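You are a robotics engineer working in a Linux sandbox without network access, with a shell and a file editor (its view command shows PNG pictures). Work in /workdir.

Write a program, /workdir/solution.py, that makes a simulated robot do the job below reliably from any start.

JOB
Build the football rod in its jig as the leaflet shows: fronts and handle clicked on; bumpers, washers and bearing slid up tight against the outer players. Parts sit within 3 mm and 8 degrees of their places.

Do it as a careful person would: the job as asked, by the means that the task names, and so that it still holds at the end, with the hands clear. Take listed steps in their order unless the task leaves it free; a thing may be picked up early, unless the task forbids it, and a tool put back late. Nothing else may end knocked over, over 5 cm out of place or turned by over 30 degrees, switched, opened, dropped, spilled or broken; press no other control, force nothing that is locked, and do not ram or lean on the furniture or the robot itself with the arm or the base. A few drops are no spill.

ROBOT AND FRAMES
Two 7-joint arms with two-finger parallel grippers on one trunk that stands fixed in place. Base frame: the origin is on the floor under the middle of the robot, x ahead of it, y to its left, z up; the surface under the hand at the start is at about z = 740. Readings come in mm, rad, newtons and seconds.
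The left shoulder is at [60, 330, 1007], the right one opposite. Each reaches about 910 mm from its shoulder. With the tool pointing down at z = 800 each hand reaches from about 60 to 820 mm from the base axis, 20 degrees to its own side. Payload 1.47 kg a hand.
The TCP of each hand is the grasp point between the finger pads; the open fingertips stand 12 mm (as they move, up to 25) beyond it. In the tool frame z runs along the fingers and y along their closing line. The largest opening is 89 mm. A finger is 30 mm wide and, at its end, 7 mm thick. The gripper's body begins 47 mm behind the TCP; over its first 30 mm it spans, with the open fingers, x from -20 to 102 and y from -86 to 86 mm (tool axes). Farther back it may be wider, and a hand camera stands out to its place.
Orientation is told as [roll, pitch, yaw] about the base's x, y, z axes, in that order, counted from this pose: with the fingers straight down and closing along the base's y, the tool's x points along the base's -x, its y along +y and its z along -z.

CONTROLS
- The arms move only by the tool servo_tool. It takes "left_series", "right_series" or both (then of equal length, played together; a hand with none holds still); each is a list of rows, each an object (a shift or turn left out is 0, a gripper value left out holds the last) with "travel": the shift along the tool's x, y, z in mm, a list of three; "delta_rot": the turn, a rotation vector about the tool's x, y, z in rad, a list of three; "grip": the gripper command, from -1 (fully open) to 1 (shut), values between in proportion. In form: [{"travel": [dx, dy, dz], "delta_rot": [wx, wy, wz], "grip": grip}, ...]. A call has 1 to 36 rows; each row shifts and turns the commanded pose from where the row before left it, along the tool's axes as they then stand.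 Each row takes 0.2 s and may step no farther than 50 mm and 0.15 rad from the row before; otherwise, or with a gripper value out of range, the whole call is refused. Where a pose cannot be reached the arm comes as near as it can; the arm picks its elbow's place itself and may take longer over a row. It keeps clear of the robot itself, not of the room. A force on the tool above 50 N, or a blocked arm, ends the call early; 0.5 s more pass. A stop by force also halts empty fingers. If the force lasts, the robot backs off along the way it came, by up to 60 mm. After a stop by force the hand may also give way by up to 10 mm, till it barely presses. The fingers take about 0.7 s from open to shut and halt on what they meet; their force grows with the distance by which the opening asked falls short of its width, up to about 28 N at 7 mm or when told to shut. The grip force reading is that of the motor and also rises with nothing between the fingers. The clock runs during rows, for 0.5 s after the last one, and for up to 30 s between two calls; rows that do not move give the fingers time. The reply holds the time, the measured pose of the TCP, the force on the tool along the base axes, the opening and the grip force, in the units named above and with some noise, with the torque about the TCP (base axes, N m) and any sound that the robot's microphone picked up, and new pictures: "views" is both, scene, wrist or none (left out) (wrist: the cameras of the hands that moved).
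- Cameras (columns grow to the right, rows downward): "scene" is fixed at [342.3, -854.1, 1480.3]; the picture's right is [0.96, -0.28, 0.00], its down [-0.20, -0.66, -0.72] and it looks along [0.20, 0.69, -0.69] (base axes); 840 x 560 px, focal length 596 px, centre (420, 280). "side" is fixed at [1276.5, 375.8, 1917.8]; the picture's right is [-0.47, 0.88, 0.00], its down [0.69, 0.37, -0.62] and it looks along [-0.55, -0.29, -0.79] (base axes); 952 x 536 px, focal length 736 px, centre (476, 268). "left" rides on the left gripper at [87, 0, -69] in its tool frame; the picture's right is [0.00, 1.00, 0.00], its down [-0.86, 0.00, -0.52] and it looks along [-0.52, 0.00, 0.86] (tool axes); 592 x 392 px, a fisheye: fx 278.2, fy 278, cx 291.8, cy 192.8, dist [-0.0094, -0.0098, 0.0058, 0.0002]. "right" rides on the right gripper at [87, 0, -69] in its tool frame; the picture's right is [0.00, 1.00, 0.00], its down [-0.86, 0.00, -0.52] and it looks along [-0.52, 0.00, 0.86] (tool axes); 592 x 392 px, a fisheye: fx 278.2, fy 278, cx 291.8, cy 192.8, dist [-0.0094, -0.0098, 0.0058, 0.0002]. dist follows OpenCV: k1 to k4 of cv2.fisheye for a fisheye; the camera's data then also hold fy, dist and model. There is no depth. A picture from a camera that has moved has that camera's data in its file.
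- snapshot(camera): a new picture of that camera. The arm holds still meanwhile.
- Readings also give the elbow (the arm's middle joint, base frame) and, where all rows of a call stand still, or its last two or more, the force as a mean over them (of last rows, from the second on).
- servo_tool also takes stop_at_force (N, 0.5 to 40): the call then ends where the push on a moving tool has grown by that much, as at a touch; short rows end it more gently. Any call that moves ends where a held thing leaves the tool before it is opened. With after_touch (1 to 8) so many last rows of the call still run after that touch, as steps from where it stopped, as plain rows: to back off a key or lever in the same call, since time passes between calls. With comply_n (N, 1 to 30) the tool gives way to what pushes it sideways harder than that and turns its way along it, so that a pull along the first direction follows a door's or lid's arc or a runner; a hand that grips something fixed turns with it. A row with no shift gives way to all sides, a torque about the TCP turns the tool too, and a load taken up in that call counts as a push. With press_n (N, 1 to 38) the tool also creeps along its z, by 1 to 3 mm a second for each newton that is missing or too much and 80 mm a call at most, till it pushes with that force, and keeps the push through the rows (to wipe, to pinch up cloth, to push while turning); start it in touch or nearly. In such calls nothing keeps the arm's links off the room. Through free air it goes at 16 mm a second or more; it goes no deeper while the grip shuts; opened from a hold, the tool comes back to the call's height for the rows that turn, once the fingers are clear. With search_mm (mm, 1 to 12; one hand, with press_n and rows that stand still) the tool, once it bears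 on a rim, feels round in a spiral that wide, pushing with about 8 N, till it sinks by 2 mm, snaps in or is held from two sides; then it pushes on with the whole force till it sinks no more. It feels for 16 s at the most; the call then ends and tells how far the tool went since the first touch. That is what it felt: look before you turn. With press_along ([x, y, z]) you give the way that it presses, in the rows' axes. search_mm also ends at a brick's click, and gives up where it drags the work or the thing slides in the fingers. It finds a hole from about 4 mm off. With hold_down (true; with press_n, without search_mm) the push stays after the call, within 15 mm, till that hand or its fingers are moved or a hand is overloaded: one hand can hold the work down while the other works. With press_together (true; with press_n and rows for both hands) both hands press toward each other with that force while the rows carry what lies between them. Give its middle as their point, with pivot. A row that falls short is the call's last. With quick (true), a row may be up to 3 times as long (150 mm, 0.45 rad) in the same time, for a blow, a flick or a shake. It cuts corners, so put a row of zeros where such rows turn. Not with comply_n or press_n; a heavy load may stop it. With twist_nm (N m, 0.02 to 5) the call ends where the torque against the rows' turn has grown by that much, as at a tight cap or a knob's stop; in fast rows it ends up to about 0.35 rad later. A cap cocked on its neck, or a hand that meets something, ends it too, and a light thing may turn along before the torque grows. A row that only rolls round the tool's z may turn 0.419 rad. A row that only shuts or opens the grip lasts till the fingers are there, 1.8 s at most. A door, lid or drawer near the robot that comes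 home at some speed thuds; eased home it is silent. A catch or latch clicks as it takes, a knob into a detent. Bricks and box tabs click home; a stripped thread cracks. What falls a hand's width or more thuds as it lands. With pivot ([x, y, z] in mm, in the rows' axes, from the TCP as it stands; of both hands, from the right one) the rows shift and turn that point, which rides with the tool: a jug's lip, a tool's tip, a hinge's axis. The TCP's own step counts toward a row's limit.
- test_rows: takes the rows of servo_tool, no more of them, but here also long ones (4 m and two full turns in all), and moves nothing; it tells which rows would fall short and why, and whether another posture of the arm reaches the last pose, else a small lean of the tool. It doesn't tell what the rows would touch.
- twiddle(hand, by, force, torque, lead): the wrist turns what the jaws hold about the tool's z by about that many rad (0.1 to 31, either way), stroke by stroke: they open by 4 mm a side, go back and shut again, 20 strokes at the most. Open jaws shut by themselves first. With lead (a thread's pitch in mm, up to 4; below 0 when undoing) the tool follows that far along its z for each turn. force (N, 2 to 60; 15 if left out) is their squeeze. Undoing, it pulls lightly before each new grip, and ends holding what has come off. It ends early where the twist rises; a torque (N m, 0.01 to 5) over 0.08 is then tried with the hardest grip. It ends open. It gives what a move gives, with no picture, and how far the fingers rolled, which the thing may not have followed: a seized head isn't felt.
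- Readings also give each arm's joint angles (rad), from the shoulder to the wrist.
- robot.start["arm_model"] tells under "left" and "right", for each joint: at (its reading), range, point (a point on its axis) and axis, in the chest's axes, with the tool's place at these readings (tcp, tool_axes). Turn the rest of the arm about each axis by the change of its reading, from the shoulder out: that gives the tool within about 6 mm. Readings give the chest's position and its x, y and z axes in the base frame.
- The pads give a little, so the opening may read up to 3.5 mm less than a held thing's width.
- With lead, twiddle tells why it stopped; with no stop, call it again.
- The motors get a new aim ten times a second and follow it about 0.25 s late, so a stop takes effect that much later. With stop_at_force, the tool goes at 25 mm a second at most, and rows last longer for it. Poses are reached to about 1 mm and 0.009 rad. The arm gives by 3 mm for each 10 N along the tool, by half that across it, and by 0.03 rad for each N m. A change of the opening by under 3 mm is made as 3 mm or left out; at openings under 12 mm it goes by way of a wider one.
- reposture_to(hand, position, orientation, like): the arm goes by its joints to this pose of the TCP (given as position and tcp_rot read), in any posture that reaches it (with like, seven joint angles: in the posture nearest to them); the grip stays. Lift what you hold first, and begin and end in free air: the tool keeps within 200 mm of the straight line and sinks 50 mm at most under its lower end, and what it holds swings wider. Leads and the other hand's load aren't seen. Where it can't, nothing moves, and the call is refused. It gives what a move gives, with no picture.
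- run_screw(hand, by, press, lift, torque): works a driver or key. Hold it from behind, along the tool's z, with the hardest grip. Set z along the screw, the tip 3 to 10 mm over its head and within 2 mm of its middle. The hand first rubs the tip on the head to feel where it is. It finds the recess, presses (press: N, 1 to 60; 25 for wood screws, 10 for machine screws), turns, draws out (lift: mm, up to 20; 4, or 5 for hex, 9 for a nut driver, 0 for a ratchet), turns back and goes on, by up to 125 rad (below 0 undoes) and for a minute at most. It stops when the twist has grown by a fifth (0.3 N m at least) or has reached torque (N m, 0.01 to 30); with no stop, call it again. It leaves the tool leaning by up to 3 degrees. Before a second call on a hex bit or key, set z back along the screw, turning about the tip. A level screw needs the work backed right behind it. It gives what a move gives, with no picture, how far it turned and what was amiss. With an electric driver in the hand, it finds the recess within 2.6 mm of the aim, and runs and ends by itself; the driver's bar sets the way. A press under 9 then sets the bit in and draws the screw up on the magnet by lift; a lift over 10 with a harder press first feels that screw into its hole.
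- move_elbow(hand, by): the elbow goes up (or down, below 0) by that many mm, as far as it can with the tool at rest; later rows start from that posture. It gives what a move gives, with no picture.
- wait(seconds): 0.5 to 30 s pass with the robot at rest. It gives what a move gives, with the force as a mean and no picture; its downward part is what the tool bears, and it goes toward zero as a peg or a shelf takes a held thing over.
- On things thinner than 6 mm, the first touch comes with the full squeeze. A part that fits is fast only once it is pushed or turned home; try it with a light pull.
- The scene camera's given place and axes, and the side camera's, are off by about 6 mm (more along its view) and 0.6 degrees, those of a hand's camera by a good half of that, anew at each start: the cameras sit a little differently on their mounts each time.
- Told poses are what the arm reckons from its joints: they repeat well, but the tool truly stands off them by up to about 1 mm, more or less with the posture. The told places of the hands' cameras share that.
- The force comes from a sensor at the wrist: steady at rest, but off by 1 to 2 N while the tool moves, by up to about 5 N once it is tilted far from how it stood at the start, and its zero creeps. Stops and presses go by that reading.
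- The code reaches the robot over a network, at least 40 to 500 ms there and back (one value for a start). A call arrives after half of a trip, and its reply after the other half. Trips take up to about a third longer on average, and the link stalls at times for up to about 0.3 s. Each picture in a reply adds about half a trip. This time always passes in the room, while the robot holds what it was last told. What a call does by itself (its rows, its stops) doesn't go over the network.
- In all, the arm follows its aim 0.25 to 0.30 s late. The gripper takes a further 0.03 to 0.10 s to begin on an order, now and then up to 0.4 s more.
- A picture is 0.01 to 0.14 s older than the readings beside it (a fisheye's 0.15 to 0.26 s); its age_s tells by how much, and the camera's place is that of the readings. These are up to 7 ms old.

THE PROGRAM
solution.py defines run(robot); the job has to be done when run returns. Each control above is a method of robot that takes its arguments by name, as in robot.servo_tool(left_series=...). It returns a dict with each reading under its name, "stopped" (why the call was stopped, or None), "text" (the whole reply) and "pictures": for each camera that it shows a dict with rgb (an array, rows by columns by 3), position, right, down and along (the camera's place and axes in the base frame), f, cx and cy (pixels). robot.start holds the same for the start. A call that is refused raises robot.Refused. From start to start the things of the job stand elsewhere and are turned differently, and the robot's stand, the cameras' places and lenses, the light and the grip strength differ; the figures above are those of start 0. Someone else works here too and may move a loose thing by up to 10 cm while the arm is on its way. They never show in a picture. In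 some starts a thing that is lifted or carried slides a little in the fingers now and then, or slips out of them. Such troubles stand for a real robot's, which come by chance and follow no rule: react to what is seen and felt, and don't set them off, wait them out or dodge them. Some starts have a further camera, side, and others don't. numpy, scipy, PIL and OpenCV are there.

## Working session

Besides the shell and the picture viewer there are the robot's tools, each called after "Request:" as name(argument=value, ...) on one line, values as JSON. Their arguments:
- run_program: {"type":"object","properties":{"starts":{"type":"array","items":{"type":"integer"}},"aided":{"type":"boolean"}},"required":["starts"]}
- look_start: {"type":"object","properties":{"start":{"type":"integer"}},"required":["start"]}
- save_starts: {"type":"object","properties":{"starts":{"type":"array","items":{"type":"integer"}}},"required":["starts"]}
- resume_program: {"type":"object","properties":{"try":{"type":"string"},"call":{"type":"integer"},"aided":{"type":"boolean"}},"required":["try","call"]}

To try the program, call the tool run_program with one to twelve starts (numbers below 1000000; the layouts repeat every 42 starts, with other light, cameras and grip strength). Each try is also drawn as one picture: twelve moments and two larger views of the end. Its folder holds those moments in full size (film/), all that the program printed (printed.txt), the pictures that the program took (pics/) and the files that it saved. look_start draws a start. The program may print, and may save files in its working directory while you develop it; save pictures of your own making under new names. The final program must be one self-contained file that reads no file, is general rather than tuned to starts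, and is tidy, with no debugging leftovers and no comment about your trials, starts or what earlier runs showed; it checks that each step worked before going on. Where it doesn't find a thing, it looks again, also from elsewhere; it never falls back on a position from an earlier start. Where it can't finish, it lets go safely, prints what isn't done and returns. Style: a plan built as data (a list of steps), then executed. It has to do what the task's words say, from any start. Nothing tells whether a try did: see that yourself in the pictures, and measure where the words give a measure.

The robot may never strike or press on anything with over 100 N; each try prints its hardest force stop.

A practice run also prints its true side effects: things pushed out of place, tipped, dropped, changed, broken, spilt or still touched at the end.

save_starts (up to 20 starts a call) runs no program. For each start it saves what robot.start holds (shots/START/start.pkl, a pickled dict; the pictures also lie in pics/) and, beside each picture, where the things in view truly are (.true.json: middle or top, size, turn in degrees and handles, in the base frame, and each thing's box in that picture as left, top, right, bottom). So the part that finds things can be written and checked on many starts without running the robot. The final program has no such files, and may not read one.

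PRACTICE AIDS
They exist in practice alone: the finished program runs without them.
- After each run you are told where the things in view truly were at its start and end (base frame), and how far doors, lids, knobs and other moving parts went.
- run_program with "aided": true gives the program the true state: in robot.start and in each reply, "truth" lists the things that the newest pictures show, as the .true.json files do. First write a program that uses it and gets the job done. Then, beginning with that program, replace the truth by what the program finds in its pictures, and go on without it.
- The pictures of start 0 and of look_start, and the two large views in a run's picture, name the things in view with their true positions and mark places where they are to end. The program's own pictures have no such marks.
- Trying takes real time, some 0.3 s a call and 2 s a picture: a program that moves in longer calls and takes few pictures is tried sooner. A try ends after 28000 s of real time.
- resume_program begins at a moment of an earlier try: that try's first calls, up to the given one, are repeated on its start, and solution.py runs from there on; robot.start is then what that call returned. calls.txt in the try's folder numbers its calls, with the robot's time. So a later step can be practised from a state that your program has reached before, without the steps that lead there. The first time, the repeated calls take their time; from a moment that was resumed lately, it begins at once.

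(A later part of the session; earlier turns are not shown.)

```bash
cd /workdir && cat src/40_bench.py
```

```text
# ---------------------------------------------------------------- what is known of the table

FLAT = (4, 4, 0.3, 0.003, 0.003, 0.06)
FREE = (8, 8, 8, 0.25, 0.25, 0.25)


class Thing:
    """A thing with its pose, which is None while unknown. It is loose until it is built in."""

    def __init__(self, kind):
        self.kind, self.pose, self.loose = kind, None, True


class Bench:
    """The things on the table and the two hands over it."""

    def __init__(self, robot):
        self.rig = Rig(robot)
        self.jig, self.rack, self.rest, self.leaflet, self.rod = (Thing(kind) for kind in (JIG, RACK, REST, LEAFLET, ROD))
        self.players = [Thing(kind) for kind in (BACK, FRONT) for _ in NESTS]
        self.fittings = [Thing(kind) for kind, _ in RACK_SEATS]
        self.parts = [*self.players, *self.fittings, self.rod]
        self.outer_nests, self.tried = {}, []

    def hand(self, side):
        return self.rig.left if side > 0 else self.rig.right

    def loose(self, kind):
        return [thing for thing in self.parts if thing.kind is kind and thing.loose]

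    def boxes(self, *without, among=None):
        things = among or (*self.parts, self.jig, self.rack, self.rest, self.leaflet)
        return np.array([B for thing in things if thing.pose is not None and thing not in without
                         for B in thing.pose @ thing.kind.boxes]).reshape(-1, 4, 4)

    def room(self, *without):
        """The boxes that a hand must keep clear of."""
        return np.concatenate([[TABLE_BOX], self.boxes(*without)])

    def fit(self, thing, views, starts, sigma, radii=(8, 5, 3, 2), frame=None):
        return best_fit(views, thing.kind.solids, starts, sigma, radii, self.boxes(thing), frame)

    def drift(self, view):
        """How the jig in this picture stands off its known pose: the error of the arm in this posture."""
        fit = self.fit(self.jig, [view], self.jig.pose, (1.5, 1.5, 0.5, 0, 0, 0.002), (5, 3, 2))
        return fit.pose @ inverse(self.jig.pose) if fit.agreement > 0.55 and fit.count > 50 else np.eye(4)

    def refit(self, thing, view):
        """Corrects the pose of a thing at rest from a close picture. False if it is not there."""
        fit = max((self.fit(thing, [view], thing.pose, FLAT, radii, pose(thing.pose[:3, 3])) for radii in ((14, 8, 5, 3, 2), (4, 3, 2, 2))),
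                  key=lambda fit: fit.agreement)
        if fit.agreement > 0.45:
            thing.pose = fit.pose
        return fit.agreement > 0.45

    def taken(self, thing, T):
        """Whether another part is already known to lie at T."""
        return any(other is not thing and other.pose is not None and other.kind is thing.kind and distance(other.pose, T) < 12
                   for other in self.parts)


# ---------------------------------------------------------------- moving about

HIGH = TABLE + 240


def at_height(T, height):
    return shifted(T, max(height - T[2, 3], 0) * Z)


def high_route(bench, hand, goal, width):
    """Up, across and down, at the lowest height at which the empty hand is clear of all things."""
    start, body, room = hand.aim, hand.boxes(width), bench.room()
    for height in np.arange(min(TABLE + 125, goal[2, 3] + distance(start, goal)), TABLE + 400, 6):
        up, over = (hand.drawn_in(at_height(T, height)) for T in (start, goal))
        if all(clearance(T @ body, room, 15) >= 15 for T in [up, *hand.line(up, hand.yaw, over, 12)[0]]):
            return [T for T, beside in ((up, start), (over, goal)) if distance(T, beside) > 0.5] + [goal]
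    raise Trouble("there is no free way for the hand")


CELL = 5.0
GRID = np.moveaxis(np.mgrid[150:1000:CELL, -720:680:CELL], 0, -1)


def paint(image, points, value):
    cv2.fillConvexPoly(image, cv2.convexHull(np.round(points[:, 1::-1]).astype(np.int32)), value)


def height_map(boxes):
    """The top of what stands in or close by each cell of the grid; something flat may lie anywhere."""
    tops = np.full(GRID.shape[:2], TABLE + 4, np.float32)
    for points in sorted((box_corners([B]) for B in boxes), key=lambda points: points[:, 2].max()):
        paint(tops, (points[:, :2] - GRID[0, 0]) / CELL, max(points[:, 2].max(), TABLE + 4))
    return cv2.dilate(tops, np.ones((5, 5)))


def carrying_map(hand, tops, poses, yaws):
    """For each cell, how high the TCP must be to take these orientations, and the cost: how far the load could fall."""
    heights = []
    for B in hand.boxes(hand.width):
        outlines, shape = [box_corners([B]) @ T[:3, :3].T for T in poses], np.zeros((141, 141), np.uint8)
        for points in outlines:
            paint(shape, points / CELL + 70, 1)
        heights.append(cv2.dilate(tops, shape) - np.min(outlines, axis=(0, 1))[2] + 15)
    heights = np.max(heights, axis=0)
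    costs = 1 + (cv2.blur(heights, (7, 7)) - heights.min()) / 6 + 3 * ((GRID[..., 0] < 290) | (np.abs(GRID[..., 1]) > 540))
    for T, yaw in zip(poses, yaws):
        stretch, turn = hand.posture(np.dstack([GRID, heights]), T[:3, 2], yaw)
        costs += 30 * (np.maximum(stretch - SPAN - 4, 0) + (np.abs(turn - 3) > 3)) + 0.08 * np.maximum(FOLDED - stretch, 0)
    return heights.ravel(), costs.ravel()


def cheapest_ways(costs, T):
    """The cost of getting from the cell under T to every cell, and the cell that each is entered from."""
    cells = np.arange(costs.size).reshape(GRID.shape[:2])
    links = [(cells[:-1], cells[1:], 1), (cells[:, :-1], cells[:, 1:], 1),
             (cells[:-1, :-1], cells[1:, 1:], 1.41), (cells[:-1, 1:], cells[1:, :-1], 1.41)]
    graph = sum(csr_matrix((length * (costs[a] + costs[b]).ravel() / 2, (a.ravel(), b.ravel())), (costs.size,) * 2) for a, b, length in links)
    return dijkstra(graph, False, np.linalg.norm(GRID - T[:2, 3], axis=-1).argmin(), True)


def low_route(bench, hand, start, goal):
    """The way for a loaded hand: low over the table, round things rather than over them, turning where there is room."""
    tops = height_map(bench.boxes(hand.load))
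    turning, end_yaw = hand.line(start, hand.yaw, goal, np.inf)
    turning = [start, *turning]
    yaws = np.linspace(hand.yaw, end_yaw, len(turning))
    first, swing, last = (carrying_map(hand, tops, turning[part], yaws[part]) for part in (np.s_[:1], np.s_[:], np.s_[-1:]))
    (coming, back), (going, on) = cheapest_ways(first[1], start), cheapest_ways(last[1], goal)
    spot = np.argmin(1.001 * coming + going + len(turning) * swing[1])

    def stand(T, cell, height):
        return shifted(T, (*GRID.reshape(-1, 2)[cell], height) - T[:3, 3])

    def leg(T, heights, links):
        cells = [spot]
        while links[cells[-1]] >= 0:
            cells.append(links[cells[-1]])
        poses = [stand(T, cells[i], heights[cells[max(i - 3, 0):i + 4]].max()) for i in range(0, len(cells) - 2, 3)]
        return poses + [at_height(T, heights[cells[-5:]].max())]

    swung = [stand(T, spot, swing[0][spot]) for T in turning] if len(turning) > 2 else []
    path = [start]
    for T in [*leg(start, first[0], back)[::-1], *swung, *leg(goal, last[0], on)]:
        if distance(T, path[-1]) > 3 or angle_between(T, path[-1]) > 0.02:
            path.append(T)
    return path[1:] + [goal]


def park(bench, hand):
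    goal = tool_pose((330, hand.side * 480, HIGH), hand.side * np.pi / 2)
    if distance(hand.tool, goal) > 20:
        go(bench, hand, goal)


def go(bench, hand, goal, width=None):
    """Takes an empty hand to a pose. A long way is made high up by the joints, as is any with a twisted arm."""
    if distance(hand.tool, goal) > 200 or hand.twist > 0.8:
        if hand.tool[2, 3] < HIGH - 30:
            hand.move(hand.drawn_in(at_height(hand.aim, HIGH)))
        if hand.tool[2, 3] > HIGH - 90:
            hand.swing(hand.drawn_in(tool_pose((*backed(goal, WRIST)[:2, 3], HIGH), yaw_and_lean(goal)[0])))
    stopped = hand.move(*high_route(bench, hand, goal, width or hand.width), width=width)
    if distance(hand.tool, goal) > 8 or angle_between(hand.tool, goal) > 0.1:
        hand.ease_arm()
        raise Trouble(f"the {hand.name} hand did not arrive ({stopped})")


def travel(bench, hand, goal, width=None):
    """Takes the hand to a pose, with the other one out of its way."""
    park(bench, bench.hand(-hand.side))
    go(bench, hand, goal, width)


def viewpoint(bench, hand, point, away, yaws, leans=(0, 0.3, 0.6)):
    """A free tool pose from which the camera sees the point from that far away, or None."""
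    outward = np.cross(unit((point - hand.shoulder) * (1, 1, 0)), Z)
    for lean, yaw in product(leans, yaws):
        T = tool_pose(point, yaw, lean * outward) @ pose(away * np.array([0.34, 0, -0.94]) - CAMERA)
        if hand.reaches(T) and clearance(T @ gripper_boxes(OPEN), bench.room(), 15) >= 15:
            return T
    return None


def look_at(bench, point, away, yaws=(np.pi, 0, np.pi / 2, -np.pi / 2), leans=(0, 0.3, 0.6), hands=None):
    """A picture of the point from the nearest hand that can take it."""
    for hand in hands or sorted(bench.rig.hands, key=lambda hand: np.linalg.norm(hand.tool[:3, 3] - point)):
        T = viewpoint(bench, hand, point, away, yaws, leans)
        if T is not None:
            travel(bench, hand, T, max(hand.width, 60))
            return hand.look()
    raise Trouble("no hand can look there")


# ---------------------------------------------------------------- finding things

def turns(count, T):
    return [pose(turn=(0, 0, 2 * np.pi * i / count)) @ T for i in range(count)]


def askew(most, step, height):
    return [flat_pose(0, 0, height, yaw) for yaw in np.arange(-most, most + step / 2, step)]


def stances(kind):
    """The ways a part can rest on the table over the origin, in groups that differ only by a turn."""
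    if kind in (BACK, FRONT):
        ways = [(48, (0, 0, 0)), (48, np.pi * X)]
    elif kind is HANDLE:
        ways = [(48, (0, 0, 0))]
    else:
        ways = [(24, (0, 0, 0)), (1, -np.pi / 2 * X), (12, -0.85 * X)]
    return [turns(count, grounded(kind, pose(turn=turn))) for count, turn in ways]


def grounded(kind, T, level=TABLE):
    """The pose raised or lowered so that the part touches that level."""
    return shifted(T, (level - min(apply(T, solid.points)[:, 2].min() for solid in kind.solids if solid.colour)) * Z)


def levelled(kind, T):
    """The pose with the part's axis, or its face, turned level or upright, whichever is nearer."""
    axis = T[:3, 2] if kind in (BACK, FRONT) else T[:3, 1]
    goal = np.sign(axis[2]) * Z if abs(axis[2]) > 0.7 else unit(axis * (1, 1, 0))
    middle = box_corners(T @ kind.boxes).mean(0)
    return pose(middle, unit(np.cross(axis, goal)) * np.arccos(min(axis @ goal, 1))) @ pose(-middle) @ T


def find_jig(bench):
    """Finds the jig in the hands' pictures, from higher up if need be."""
    views = [hand.view(bench.rig.reading["pictures"][hand.name]) for hand in bench.rig.hands]
    for y in (None, 0, 200, -200):
        if y is not None:
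            views = [look_at(bench, np.array([520, y, TABLE]), 400, (0, np.pi / 2, -np.pi / 2))]
        for view in views:
            found = Scan(view, (570, 30), (140, 250), TABLE + RIM, 215).run(JIG.solids, askew(0.2, 0.025, TABLE))
            if found and found[0][0] > 0.65:
                bench.jig.pose = bench.fit(bench.jig, [view], found[0][1], (5, 5, 0, 0, 0, 0.03)).pose
                return
    raise Trouble("the jig is not to be seen")


def calibrate(bench, side):
    """Learns from pictures of an outer nest how a hand's camera sits on its mount, and just where that nest is."""
    hand, jig = bench.hand(side), bench.jig
    nest = apply(jig.pose, (0, side * NESTS[0], RIM))
    views = [look_at(bench, nest, 145, [side * yaw], [lean], [hand])
             for yaw, lean in ((0.3, 0), (np.pi / 2, 0), (np.pi, 0), (np.pi, 0.5))]
    starts = [jig.pose @ pose((x, y, 0)) for x, y in product((-7, 0, 7), repeat=2)]
    start = bench.fit(jig, views[2:3], starts, (6, 6, 3, 0, 0, 0.02), (14, 8, 5, 3)).pose
    start = shifted(start, (TABLE - start[2, 3]) * Z)
    fit = Fit(views, JIG.solids, lambda x, view: inverse(view.told @ pose(x[4:7], x[7:])) @ start @ flat_pose(*x[:4]),
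              (5, 5, 1, 0.02, 4, 4, 4, 0.01, 0.01, 0.01), (24, 14, 8, 5, 3, 2))
    if fit.agreement < 0.65:
        raise Trouble("the pictures of the jig do not agree")
    hand.mount, seen = pose(fit.x[4:7], fit.x[7:]), start @ flat_pose(*fit.x[:4])
    bench.outer_nests[side] = apply(seen, side * NESTS[0] * Y)
    left, right = (bench.outer_nests.get(end, apply(seen, end * NESTS[0] * Y)) for end in (1, -1))
    jig.pose = flat_pose(*(left + right) / 2, np.arctan2(right[0] - left[0], left[1] - right[1]))


def find_rack_and_rod(bench):
    """Finds the rack with the fittings and the rod on its rest; the leaflet stands behind that."""
    jig = bench.jig.pose
    for side, away, y in ((-1, 300, -40), (1, 260, 0), (-1, 230, -90)):
        view = look_at(bench, apply(jig, (120, y, 24)), away, [0], hands=[bench.hand(side)])
        racks = Scan(view, apply(jig, (125, -45, 0)), (70, 140), TABLE + 24, 215).run(FULL_RACK, askew(0.21, 0.015, TABLE))
        rods = Scan(view, apply(jig, (205, -40, 0)), (70, 140), TABLE + 28, ROD_END).run(
            ROD_WITH_REST, askew(0.12, 0.008, TABLE + ROD_ON_REST))
        if racks[0][0] > 0.42 and rods[0][0] > 0.42:
            break
    else:
        raise Trouble("the rack and the rod are not to be seen")
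    bench.rack.pose = fit_pose([view], FULL_RACK, racks[0][1], (4, 4, 0, 0, 0, 0.02), (5, 3, 2), bench.boxes()).pose
    for thing, (_, seat) in zip(bench.fittings, RACK_SEATS):
        thing.pose = bench.rack.pose @ seat
    bench.rod.pose = fit_pose([view], ROD_WITH_REST, rods[0][1], (3, 0, 0, 0, 0, 0.01), (4, 3, 2)).pose
    bench.leaflet.pose = shifted(bench.rod.pose, -ROD_ON_REST * Z)
    find_sleeve(bench)
    bench.rest.pose = bench.leaflet.pose = shifted(bench.rod.pose, -ROD_ON_REST * Z)


def rod_through(left, right, y):
    """The pose of a rod through two points that have its point y midway between them."""
    along = unit(left - right)
    across = unit(np.cross(along, Z))
    T = pose((left + right) / 2 - y * along)
    T[:3, :3] = np.c_[across, along, np.cross(across, along)]
    return T


def look_across_rod(bench, side, point):
    return [look_at(bench, point, 230, side * np.array(yaws), hands=[bench.hand(side)]) for yaws in ((0, 0.6), (np.pi, 2.5))]


def find_strayed_rod(bench):
    """Finds the rod wherever it lies between the leaflet and the front of the jig: its black end, then the gleam of the other."""
    length, heights, others = 2 * ROD_END - SLEEVE, TABLE + np.arange(ROD_RADIUS, 100, 14), bench.boxes(bench.rod)

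    def best(fits):
        fits = [fit for fit in fits if fit.count > 100 and fit.agreement > 0.5]
        if not fits:
            raise Trouble("the rod is not to be seen")
        return max(fits, key=lambda fit: fit.agreement).pose

    middle = np.array([bench.jig.pose[0, 3] + 110, bench.rod.pose[1, 3] - length / 2, TABLE + 30])
    views = look_across_rod(bench, -1, middle)
    sleeve = best(fit_pose(views, SLEEVE_END, T, (5, 4, 10, 0.06, 0, 0.04), (14, 8, 5, 3, 2), others) for view, height in product(views, heights)
                  for _, T in Scan(view, middle, (190, 105), height, SLEEVE).run(SLEEVE_END, askew(0.2, 0.05, height))[:2])
    near, (x, y, _) = at_height(sleeve, heights[0])[:3, 3], apply(sleeve, length * Y)
    views = look_across_rod(bench, 1, np.array([x, y, TABLE + 30]))
    starts = [rod_through(near + length * unit((x + aside, y, height) - near), near, 0) for aside, height in product(range(-32, 33, 8), heights)]
    fits = [fit_pose(views, GLEAM, T, (0, 0, 0, 0.008, 0, 0.008), (10, 6, 3, 2), others, pose(near)) for T in starts]
    far = best(fit for fit in fits if apply(fit.pose, length / 2 * Y)[2] > TABLE + 4) @ pose(length / 2 * Y)
    bench.rod.pose = rod_through(at_height(far, heights[0])[:3, 3], near, 0)


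def find_sleeve(bench):
    """Fixes the rod's place along its length by its black end."""
    rod = bench.rod
    sleeve = rod.pose @ pose((0, SLEEVE / 2 - ROD_END, 0))
    view = look_at(bench, sleeve[:3, 3], 220, (0, -np.pi / 2), hands=[bench.rig.right])
    found = Scan(view, sleeve[:3, 3], (30, 140), sleeve[2, 3], SLEEVE).run(SLEEVE_END, [shifted(sleeve, sleeve[:3, 3] * (-1, -1, 0))])
    for _, T in found[:4]:
        fit = best_fit([view], SLEEVE_END, [T @ pose(x * X) for x in (-5, 0, 5)], (3, 3, 0, 0, 0, 0.005), (5, 3, 2))
        along = apply(inverse(sleeve), fit.pose[:3, 3])
        if fit.agreement > 0.55 and abs(along[0]) < 8:
            rod.pose = rod.pose @ pose((0, along[1], 0))
            return
    raise Trouble("the rod's black end is not to be seen")


def spot_players(bench, view, middle, reach):
    """Notes where the halves that are not known yet lie in a picture, each right side up."""
    for _ in range(2):
        scan = Scan(view, middle, reach, TABLE + 10, 60, bench.boxes(among=bench.players))
        for score, T in scan.run(BACK.solids, turns(48, pose(TABLE * Z)), "orange"):
            T = fit_pose([view], BACK.solids, T, FLAT, (5, 3, 2)).pose
            unknown = [thing for thing in bench.loose(FRONT if striped(view, T) else BACK) if thing.pose is None]
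            if score > 0.4 and unknown and clearance(T @ BACK.boxes, bench.boxes(), 1) > -4:
                fit = bench.fit(unknown[0], [view], T, FLAT, (4, 3, 2))
                if fit.agreement > 0.5:
                    unknown[0].pose = fit.pose


def find_players(bench, kind, side):
    """Looks over one side of the table for the halves that lie there."""
    for x, y, yaw in ((520, 330, 0), (450, 280, np.pi), (640, 460, 0), (400, 480, np.pi)):
        if all(thing.pose is not None for thing in bench.loose(kind)):
            return
        view = look_at(bench, np.array([x, side * y, TABLE]), 340, [yaw, side * np.pi / 2], hands=[bench.hand(side)])
        spot_players(bench, view, (580, side * 340), (320, 280))


def identify(bench, thing, views, guess):
    """The pose of the thing if close pictures show it resting anywhere near the guess, else None."""
    kind, room = thing.kind, bench.room(thing)
    starts = [guess @ pose(turn=tilt * X) for tilt in (0, -0.7, 0.7)]
    near_tall = clearance(guess @ kind.boxes, bench.boxes(among=[bench.jig, bench.rod]), 70) < 70
    for rise, view in product((0, PLATE, 30, BED + 8)[:4 if near_tall else 2], views):
        scan = Scan(view, guess[:3, 3], (35, 35), TABLE + rise + 12, 60, () if rise else bench.boxes(thing, among=bench.parts))
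        starts += [T for group in stances(kind) for _, T in scan.run(kind.solids, [shifted(T, rise * Z) for T in group])]
    if kind is HANDLE:
        starts += [T @ pose(turn=np.pi * Z) for T in starts]
    fits = [bench.fit(thing, views, T, FREE, (12, 8, 5, 3, 2, 2)) for T in starts]
    fits = [fit for fit in fits if fit.count > 40 and -15 < clearance(fit.pose @ kind.boxes, room, 7) < 7 and not bench.taken(thing, fit.pose)]
    best = max(fits, key=lambda fit: fit.all_round - 20 / fit.count, default=None)
    if best is None or best.all_round - 20 / best.count < 0.45:
        return None
    flat = levelled(kind, best.pose)
    for level in (TABLE, TABLE + RACK_FLOOR, TABLE + PLATE):
        T = grounded(kind, flat, level)
        if distance(T, flat) < 4 and angle_between(T, best.pose) < 0.2 and -3 < clearance(T @ kind.boxes, room, 2) < 1:
            fit = bench.fit(thing, views, T, FLAT, (4, 3, 2), pose(T[:3, 3]))
            if fit.all_round > best.all_round - 0.15:
                return fit.pose
    return max(best.pose, grounded(kind, best.pose), key=lambda T: T[2, 3])


def examine(bench, thing, guess):
    """Looks closely from two sides at what may be the thing, which may have shifted a stand as it fell. True if it is."""
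    with suppress(Trouble):
        views = [look_at(bench, guess[:3, 3], 170, yaws) for yaws in ((np.pi, 0, 0.8, -0.8), (np.pi / 2, -np.pi / 2, 2.4, -2.4))]
        for stand in (bench.rack, bench.rest):
            fit = bench.fit(stand, views, [stand.pose @ pose(x * X) for x in (-12, -6, 0, 6, 12)], (5, 1, 0, 0, 0, 0.02), (5, 3, 2))
            if fit.agreement > 0.5 and fit.count > 250 and distance(fit.pose, stand.pose) > 3:
                stand.pose = fit.pose
        thing.pose = identify(bench, thing, views, guess)
    return thing.pose is not None


def candidates(bench, thing, view, middle):
    """Poses at which a picture may show the thing, the likeliest first."""
    masks = np.concatenate([bench.boxes(among=bench.parts), bench.boxes(among=[bench.jig])[1:]])
    scan, colour = Scan(view, middle, (170, 170), TABLE + 12, 60, masks), "orange" if thing in bench.players else None
    fits = [bench.fit(thing, [view], T, (3, 3, 8, 0.1, 0.1, 0.1), (4, 3, 2, 2))
            for group in stances(thing.kind) for score, T in scan.run(thing.kind.solids, group, colour)[:6] if score > 0.3]
    return [fit.pose for fit in sorted(fits, key=lambda fit: -fit.all_round) if fit.all_round > 0.4 and fit.pose[0, 3] > TABLE_EDGE]


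def search(bench, thing, last):
    """Looks for a part, first round the pose where it was last and then over the whole table."""
    thing.pose, near, tried = None, last[:2, 3], []
    places = sorted(product((330, 520, 720), (-480, -240, 0, 240, 480)), key=lambda place: np.linalg.norm(place - near))
    for place, yaws in [(near, (np.pi, 0.8, -0.8)), *((place, (0, np.pi / 2, -np.pi / 2, np.pi)) for place in (near, *places))]:
        with suppress(Trouble):
            guesses = candidates(bench, thing, look_at(bench, np.array([*place, TABLE]), 260, yaws), place)
            for T in guesses[:2] + [last]:
                if all(distance(T, other) > 20 for other in tried):
                    tried.append(T)
                    if examine(bench, thing, T):
                        return
    raise Trouble(f"a {thing.kind.name} is nowhere to be seen")


def look_round(bench, point):
    """Sees whether the loose parts near a point still lie where they were, and looks for those that do not."""
    for thing in [*bench.players, *bench.fittings]:
        if thing.loose and thing.pose is not None and np.linalg.norm(thing.pose[:3, 3] - point) < 170:
            if not bench.refit(thing, look_at(bench, thing.pose[:3, 3], 180)):
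                search(bench, thing, thing.pose)
```

```bash
cd /workdir && cat src/10_geometry.py src/15_things.py; cat ed.py
```

```text
"""Builds the three-man football rod in its jig."""
import time
from collections import namedtuple
from contextlib import suppress
from functools import lru_cache
from itertools import product

import cv2
import numpy as np
from scipy.sparse import csr_matrix
from scipy.sparse.csgraph import dijkstra
from scipy.spatial import ConvexHull
from scipy.spatial.transform import Rotation

# ---------------------------------------------------------------- poses

X, Y, Z = np.eye(3)
TOOL_DOWN = np.diag([-1.0, 1.0, -1.0, 1.0])


def unit(v):
    return v / np.maximum(np.linalg.norm(v, axis=-1, keepdims=True), 1e-9)


def wrap(angle):
    return (angle + np.pi) % (2 * np.pi) - np.pi


def pose(shift=(0, 0, 0), turn=(0, 0, 0)):
    """A 4 x 4 pose from a shift and a rotation vector."""
    T = np.eye(4)
    T[:3, :3] = cv2.Rodrigues(np.array(turn, float))[0]
    T[:3, 3] = shift
    return T


def flat_pose(x, y, z, yaw):
    return pose((x, y, z), (0, 0, yaw))


def inverse(T):
    U = np.eye(4)
    U[:3, :3] = T[:3, :3].T
    U[:3, 3] = -T[:3, :3].T @ T[:3, 3]
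    return U


def apply(T, points):
    return np.asarray(points, float) @ T[:3, :3].T + T[:3, 3]


def shifted(T, by):
    """The pose moved by a vector of the base frame."""
    return pose(by) @ T


def turn_of(T):
    return Rotation.from_matrix(T[:3, :3]).as_rotvec()


def yaw_of(T):
    return np.arctan2(T[1, 0], T[0, 0])


def distance(A, B):
    return np.linalg.norm(A[:3, 3] - B[:3, 3])


def angle_between(A, B):
    return np.linalg.norm(turn_of(inverse(A) @ B))


def backed(T, by):
    """The tool pose drawn back along its fingers."""
    return T @ pose((0, 0, -by))


def heading(angle):
    return np.array([np.cos(angle), np.sin(angle), 0.0])


# ---------------------------------------------------------------- shapes

class Solid:
    """A convex piece of a thing. One without a colour only hides others."""

    def __init__(self, points, colour=None):
        hull = ConvexHull(points)
        self.colour = colour
        self.points = hull.points[hull.vertices]
        self.planes = np.unique(hull.equations.round(6), axis=0)
        ends, normals = [], []
        for face, others in enumerate(hull.neighbors):
            for corner, other in enumerate(others):
                pair = hull.equations[[face, other], :3]
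                if other > face and pair[0] @ pair[1] < 0.99999:
                    ends.append(hull.points[np.delete(hull.simplices[face], corner)])
                    normals.append(pair)
        self.ends, self.normals = np.array(ends), np.array(normals)

    def outline(self, eye, spacing):
        """Points on the outline as seen from eye, with tangents and outward normals."""
        facing = np.einsum("eki,ei->ek", self.normals, eye - self.ends[:, 0]) > 0
        rim = facing[:, 0] != facing[:, 1]
        a, b = self.ends[rim, 0], self.ends[rim, 1]
        sight = unit((a + b) / 2 - eye)
        length = np.linalg.norm(np.cross(b - a, sight), axis=1)
        total = np.cumsum(length)
        at = np.arange(spacing / 2, length.sum(), spacing)
        edge = np.searchsorted(total, at)
        points = b[edge] + (a - b)[edge] * ((total[edge] - at) / length[edge])[:, None]
        tangents = unit(b - a)[edge]
        normals = unit(np.cross(tangents, points - eye))
        normals *= np.sign(np.sum(normals * self.normals[rim].sum(1)[edge], 1))[:, None]
        return points, tangents, normals

    def entry(self, eye, points):
        """Where the rays from eye through the points enter (1 is at the point; inf is a miss)."""
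        rate = (points - eye) @ self.planes[:, :3].T
        rate[np.abs(rate) < 1e-9] = 1e-9
        t = -(self.planes[:, :3] @ eye + self.planes[:, 3]) / rate
        enter = np.where(rate < 0, t, 0).max(1)
        leave = np.where(rate > 0, t, np.inf).min(1)
        return np.where(enter < leave, enter, np.inf)


def corners(xs, ys, zs):
    return np.array([(x, y, z) for x in xs for y in ys for z in zs], float)


def block(xs, ys, zs, colour=None):
    return Solid(corners(xs, ys, zs), colour)


def pillow(xs, half_width, zs, radius, colour):
    """A block with rounded edges and corners."""
    angles = np.linspace(0, np.pi / 2, 4)
    cuts = [radius * (1 - np.array([np.cos(a) * np.cos(b), np.sin(a) * np.cos(b), np.sin(b)])) for a in angles for b in angles]
    return Solid(np.vstack([corners((xs[0] + x, xs[1] - x), (y - half_width, half_width - y), (zs[0] + z, zs[1] - z))
                            for x, y, z in cuts]), colour)


def lathe(profile, colour=None, sides=32):
    """A round piece about the y axis; the profile is (y, radius)."""
    a = np.arange(sides) * 2 * np.pi / sides
    return Solid(np.vstack([np.c_[r * np.cos(a), np.full(sides, y), r * np.sin(a)] for y, r in profile]), colour)


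def box(xs, ys, zs):
    """A box as a matrix of half edges and middle, so that a pose can be multiplied onto it."""
    spans = np.array([xs, ys, zs], float)
    B = np.diag([*np.abs(np.diff(spans)[:, 0]) / 2, 1.0])
    B[:3, 3] = spans.mean(1)
    return B


def box_corners(boxes):
    return np.vstack([apply(B, corners((-1, 1), (-1, 1), (-1, 1))) for B in boxes])


def clearance(boxes, others, far=40.0):
    """The smallest gap between two sets of boxes (below 0 where they overlap), up to far."""
    apart = boxes[:, None, :3, 3] - others[None, :, :3, 3]
    spans = np.abs(boxes[:, None, :3, :3]).sum(-1) + np.abs(others[None, :, :3, :3]).sum(-1)
    i, j = np.nonzero(np.all(np.abs(apart) < spans + far, axis=-1))
    if not len(i):
        return far
    a, b = boxes[i, :3, :3].swapaxes(1, 2), others[j, :3, :3].swapaxes(1, 2)
    axes = unit(np.concatenate([a, b, np.cross(a[:, :, None], b[:, None]).reshape(-1, 9, 3)], axis=1))
    gaps = np.abs(axes @ apart[i, j, :, None])[..., 0] - np.abs(axes @ np.concatenate([a, b], 1).swapaxes(1, 2)).sum(-1)
    return min(far, np.where(np.abs(axes).sum(-1) > 0.5, gaps, -np.inf).max(1).min())


# ---------------------------------------------------------------- the things of the job (mm)
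# The jig's frame lies on the table under the middle nest: x toward the heads, y to the rod's short end.
# A player's frame lies under its middle, x toward the head. Round things have their axis along y.

TABLE = 740.0
TABLE_EDGE = 195.0
PLATE = 12.0
BED = 42.0
RIM = 50.7
NESTS = (185.0, 0.0, -185.0)
HALF = 14.0
TORSO = 17.0
GROOVE = 13.6
ROD_RADIUS = 8.0
ROD_END = 370.0
ROD_SHIFT = -110.5
ROD_ON_REST = 32.0
SLEEVE = 60.0
RACK_FLOOR = 8.0


class Kind:
    """What a thing looks like (solids) and what room it takes (boxes)."""

    def __init__(self, name, solids, boxes, radius=None, half_length=None):
        self.name, self.solids, self.boxes = name, solids, np.array(boxes)
        self.radius, self.half_length = radius, half_length


def jig_kind():
    solids = [block((-78, 78), (-224, 224), (0, PLATE))]
    boxes = [box((-78, 78), (-224, 224), (0, PLATE))]
    for y in NESTS:
        for end, start in ((1, 38.3), (-1, 42.3)):
            walls = [((end * start, end * 68.7), (y + side * 11.8, y + side * 19.8), (BED, RIM)) for side in (-1, 1)]
            walls.append(((end * 60.6, end * 68.7), (y - 13, y + 13), (BED, RIM)))
            post = ((end * start, end * 68.7), (y - 19.8, y + 19.8), (0, BED))
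            solids += [block(*wall, "blue") for wall in walls] + [block(*post)]
            boxes += [box(*piece) for piece in walls + [post]]
        solids.append(block((-43, 39), (y - 14, y + 14), (0, BED)))
        boxes.append(box((-43, 39), (y - 14, y + 14), (0, BED)))
    return Kind("jig", solids, boxes)


def player_kind(name):
    """A back lies with its parting face up, a front with it down."""
    def height(h):
        return h if name == "front" else HALF - h

    pieces = [((-60, -45.9), 11.0, HALF, 2.5, "black"), ((-47.5, -26), 9.1, 8.6, 2.2, "orange"),
              ((-29.5, -8), 13.0, 13.0, 3.1, "white"), ((-9.6, 32.9), TORSO, HALF, 3.5, "orange")]
    solids = [pillow(xs, half, sorted((height(0), height(h))), r, colour) for xs, half, h, r, colour in pieces]
    boxes = [box(xs, (-half, half), (height(0), height(h))) for xs, half, h, _, _ in pieces]
    solids.append(Solid(np.array([(47.9 + 12 * np.cos(a) * np.cos(b), 11.8 * np.sin(a) * np.cos(b), height(1.2 + 12.8 * np.sin(b)))
                                  for a in np.arange(32) * np.pi / 16 for b in np.linspace(0, np.pi / 2, 7)]), "tan"))
    solids.append(block((32.8, 39), (-5.9, 5.9), (height(0), height(3)), None if name == "front" else "tan"))
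    solids.append(block((GROOVE - 8, GROOVE + 8), (-17.6, 17.6), (height(-0.2), height(6))))
    boxes.append(box((33, 60), (-11.8, 11.8), (0, HALF)))
    if name == "front":
        solids += [block((-5.2, 29.2), (side * 4.95, side * 9.05), (HALF - 1, HALF + 0.1), "white") for side in (-1, 1)]
    return Kind(name, solids, boxes)


def round_kind(name, profiles, colour, bore, bore_colour, open_ends=(-1, 1)):
    half = max(y for profile in profiles for y, _ in profile)
    radius = round(max(r for profile in profiles for _, r in profile))
    solids = [lathe(profile, colour) for profile in profiles]
    solids += [lathe([(end * half, bore), (end * (half + 0.1), bore)], bore_colour) for end in open_ends]
    return Kind(name, solids, round_boxes(radius, -half, half), radius, half)


def round_boxes(radius, start, end):
    wide, narrow = (-radius, radius), (-0.42 * radius, 0.42 * radius)
    return [pose(turn=(0, angle, 0)) @ box(wide, (start, end), narrow) for angle in np.arange(4) * np.pi / 4]


def spool(half, flange, radius, waist, chamfer):
    return [[(end * (half - flange), radius), (end * (half - chamfer), radius), (end * half, radius - chamfer)]
            for end in (-1, 1)] + [[(1 - half, waist), (half - 1, waist)]]


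JIG = jig_kind()
BACK, FRONT = player_kind("back"), player_kind("front")
BUMPER = round_kind("bumper", spool(12.5, 8, 14.9, 13.7, 1.4), "rubber", 8.7, None)
WASHER = round_kind("washer", [[(-2, 15.75), (2, 15.75)]], "pale", 9.1, "hole")
BEARING = round_kind("bearing", spool(16.5, 4.6, 18.7, 17.1, 0.5), "pale", 8.1, "hole")
HANDLE = round_kind("handle", [[(55, 14), (53, 16), (50, 16.2), (43, 15.3)],
                               [(46, 14.4), (20, 15.9), (-10, 15.9), (-38, 15.7), (-46, 15.1), (-52, 12.3), (-55, 4)]],
                    "brown", 7.9, "black", (1,))
ROD = Kind("rod", [lathe([(SLEEVE - ROD_END, 7.8), (ROD_END - 2.5, 7.8), (ROD_END, 6.2)], "metal"),
                   lathe([(2.5 - ROD_END, 8), (SLEEVE - ROD_END, 8)], "black"),
                   lathe([(-ROD_END, 6.2), (2.5 - ROD_END, 7.8)], "metal")],
           round_boxes(ROD_RADIUS, -ROD_END, ROD_END), ROD_RADIUS, ROD_END)
REST = Kind("rest", [block((-20, 20), (-250, 250), (0, 8), "wood")],
            [box((-20, 20), (-250, 250), (0, 8)), *(box((-20, 20), (y - 12, y + 12), (0, 33)) for y in (-230, 230))])
RACK = Kind("rack", [block((-20, 20), (-210, 210), (0, RACK_FLOOR), "wood")],
            [box((-20, 20), (-210, 210), (0, RACK_FLOOR)), *(box((-18, 18), (y - 7.5, y + 7.5), (0, 18)) for y in (190, 25)),
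             *(box((-17, 17), (y - half, y + half), (0, 13.5)) for y, half in ((140, 12), (75, 12), (-30, 16), (-145, 52)))])
LEAFLET = Kind("leaflet", [], [pose((36, 0, 0), (0, 0.66, 0)) @ box((0, 40), (-240, 240), (z, z + 34)) for z in range(0, 340, 34)])
TABLE_BOX = box((0, 1200), (-900, 900), (TABLE - 100, TABLE))
RACK_SEATS = [(kind, pose((0, y, RACK_FLOOR + kind.radius)))
              for kind, y in ((WASHER, 190), (BUMPER, 140), (BUMPER, 75), (WASHER, 25), (BEARING, -30), (HANDLE, -145))]
ROD_IN_JIG = pose((GROOVE, ROD_SHIFT, BED + HALF))
HOLES = [y - ROD_SHIFT for y in NESTS]


def composite(parts):
    """The solids of several (kind, pose) as those of one thing."""
    return [Solid(apply(T, solid.points), solid.colour) for kind, T in parts for solid in kind.solids]


FULL_RACK = composite([(RACK, np.eye(4)), *RACK_SEATS])
ROD_WITH_REST = composite([(REST, pose((0, 0, -ROD_ON_REST))), (ROD, np.eye(4))])
SLEEVE_END = [lathe([(2.5 - SLEEVE / 2, 8), (SLEEVE / 2, 8)], "black"), lathe([(SLEEVE / 2, 7.8), (SLEEVE, 7.8)], "metal"),
              lathe([(SLEEVE, 7.8), (ROD_END, 7.8)])]
GLEAM = [lathe([(200, 6.5), (ROD_END - 1, 6.5)], "light"), lathe([(0, 7.8), (200, 7.8)])]
def sub(p,*pairs):
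    import glob
    p=glob.glob(f'/workdir/src/{p}_*')[0] if p.isdigit() else p
    s=open(p).read()
    for a,b in zip(pairs[::2],pairs[1::2]):
        if isinstance(a,tuple):
            assert s.count(a[0])==1,(p,a,s.count(a[0]))
            i=s.index(a[0]);j=s.index(a[1],i+1) if a[1] else len(s);s=s[:i]+b+s[j:]
        else:
            assert s.count(a)==1,(p,a,s.count(a));s=s.replace(a,b)
    open(p,'w').write(s)
```

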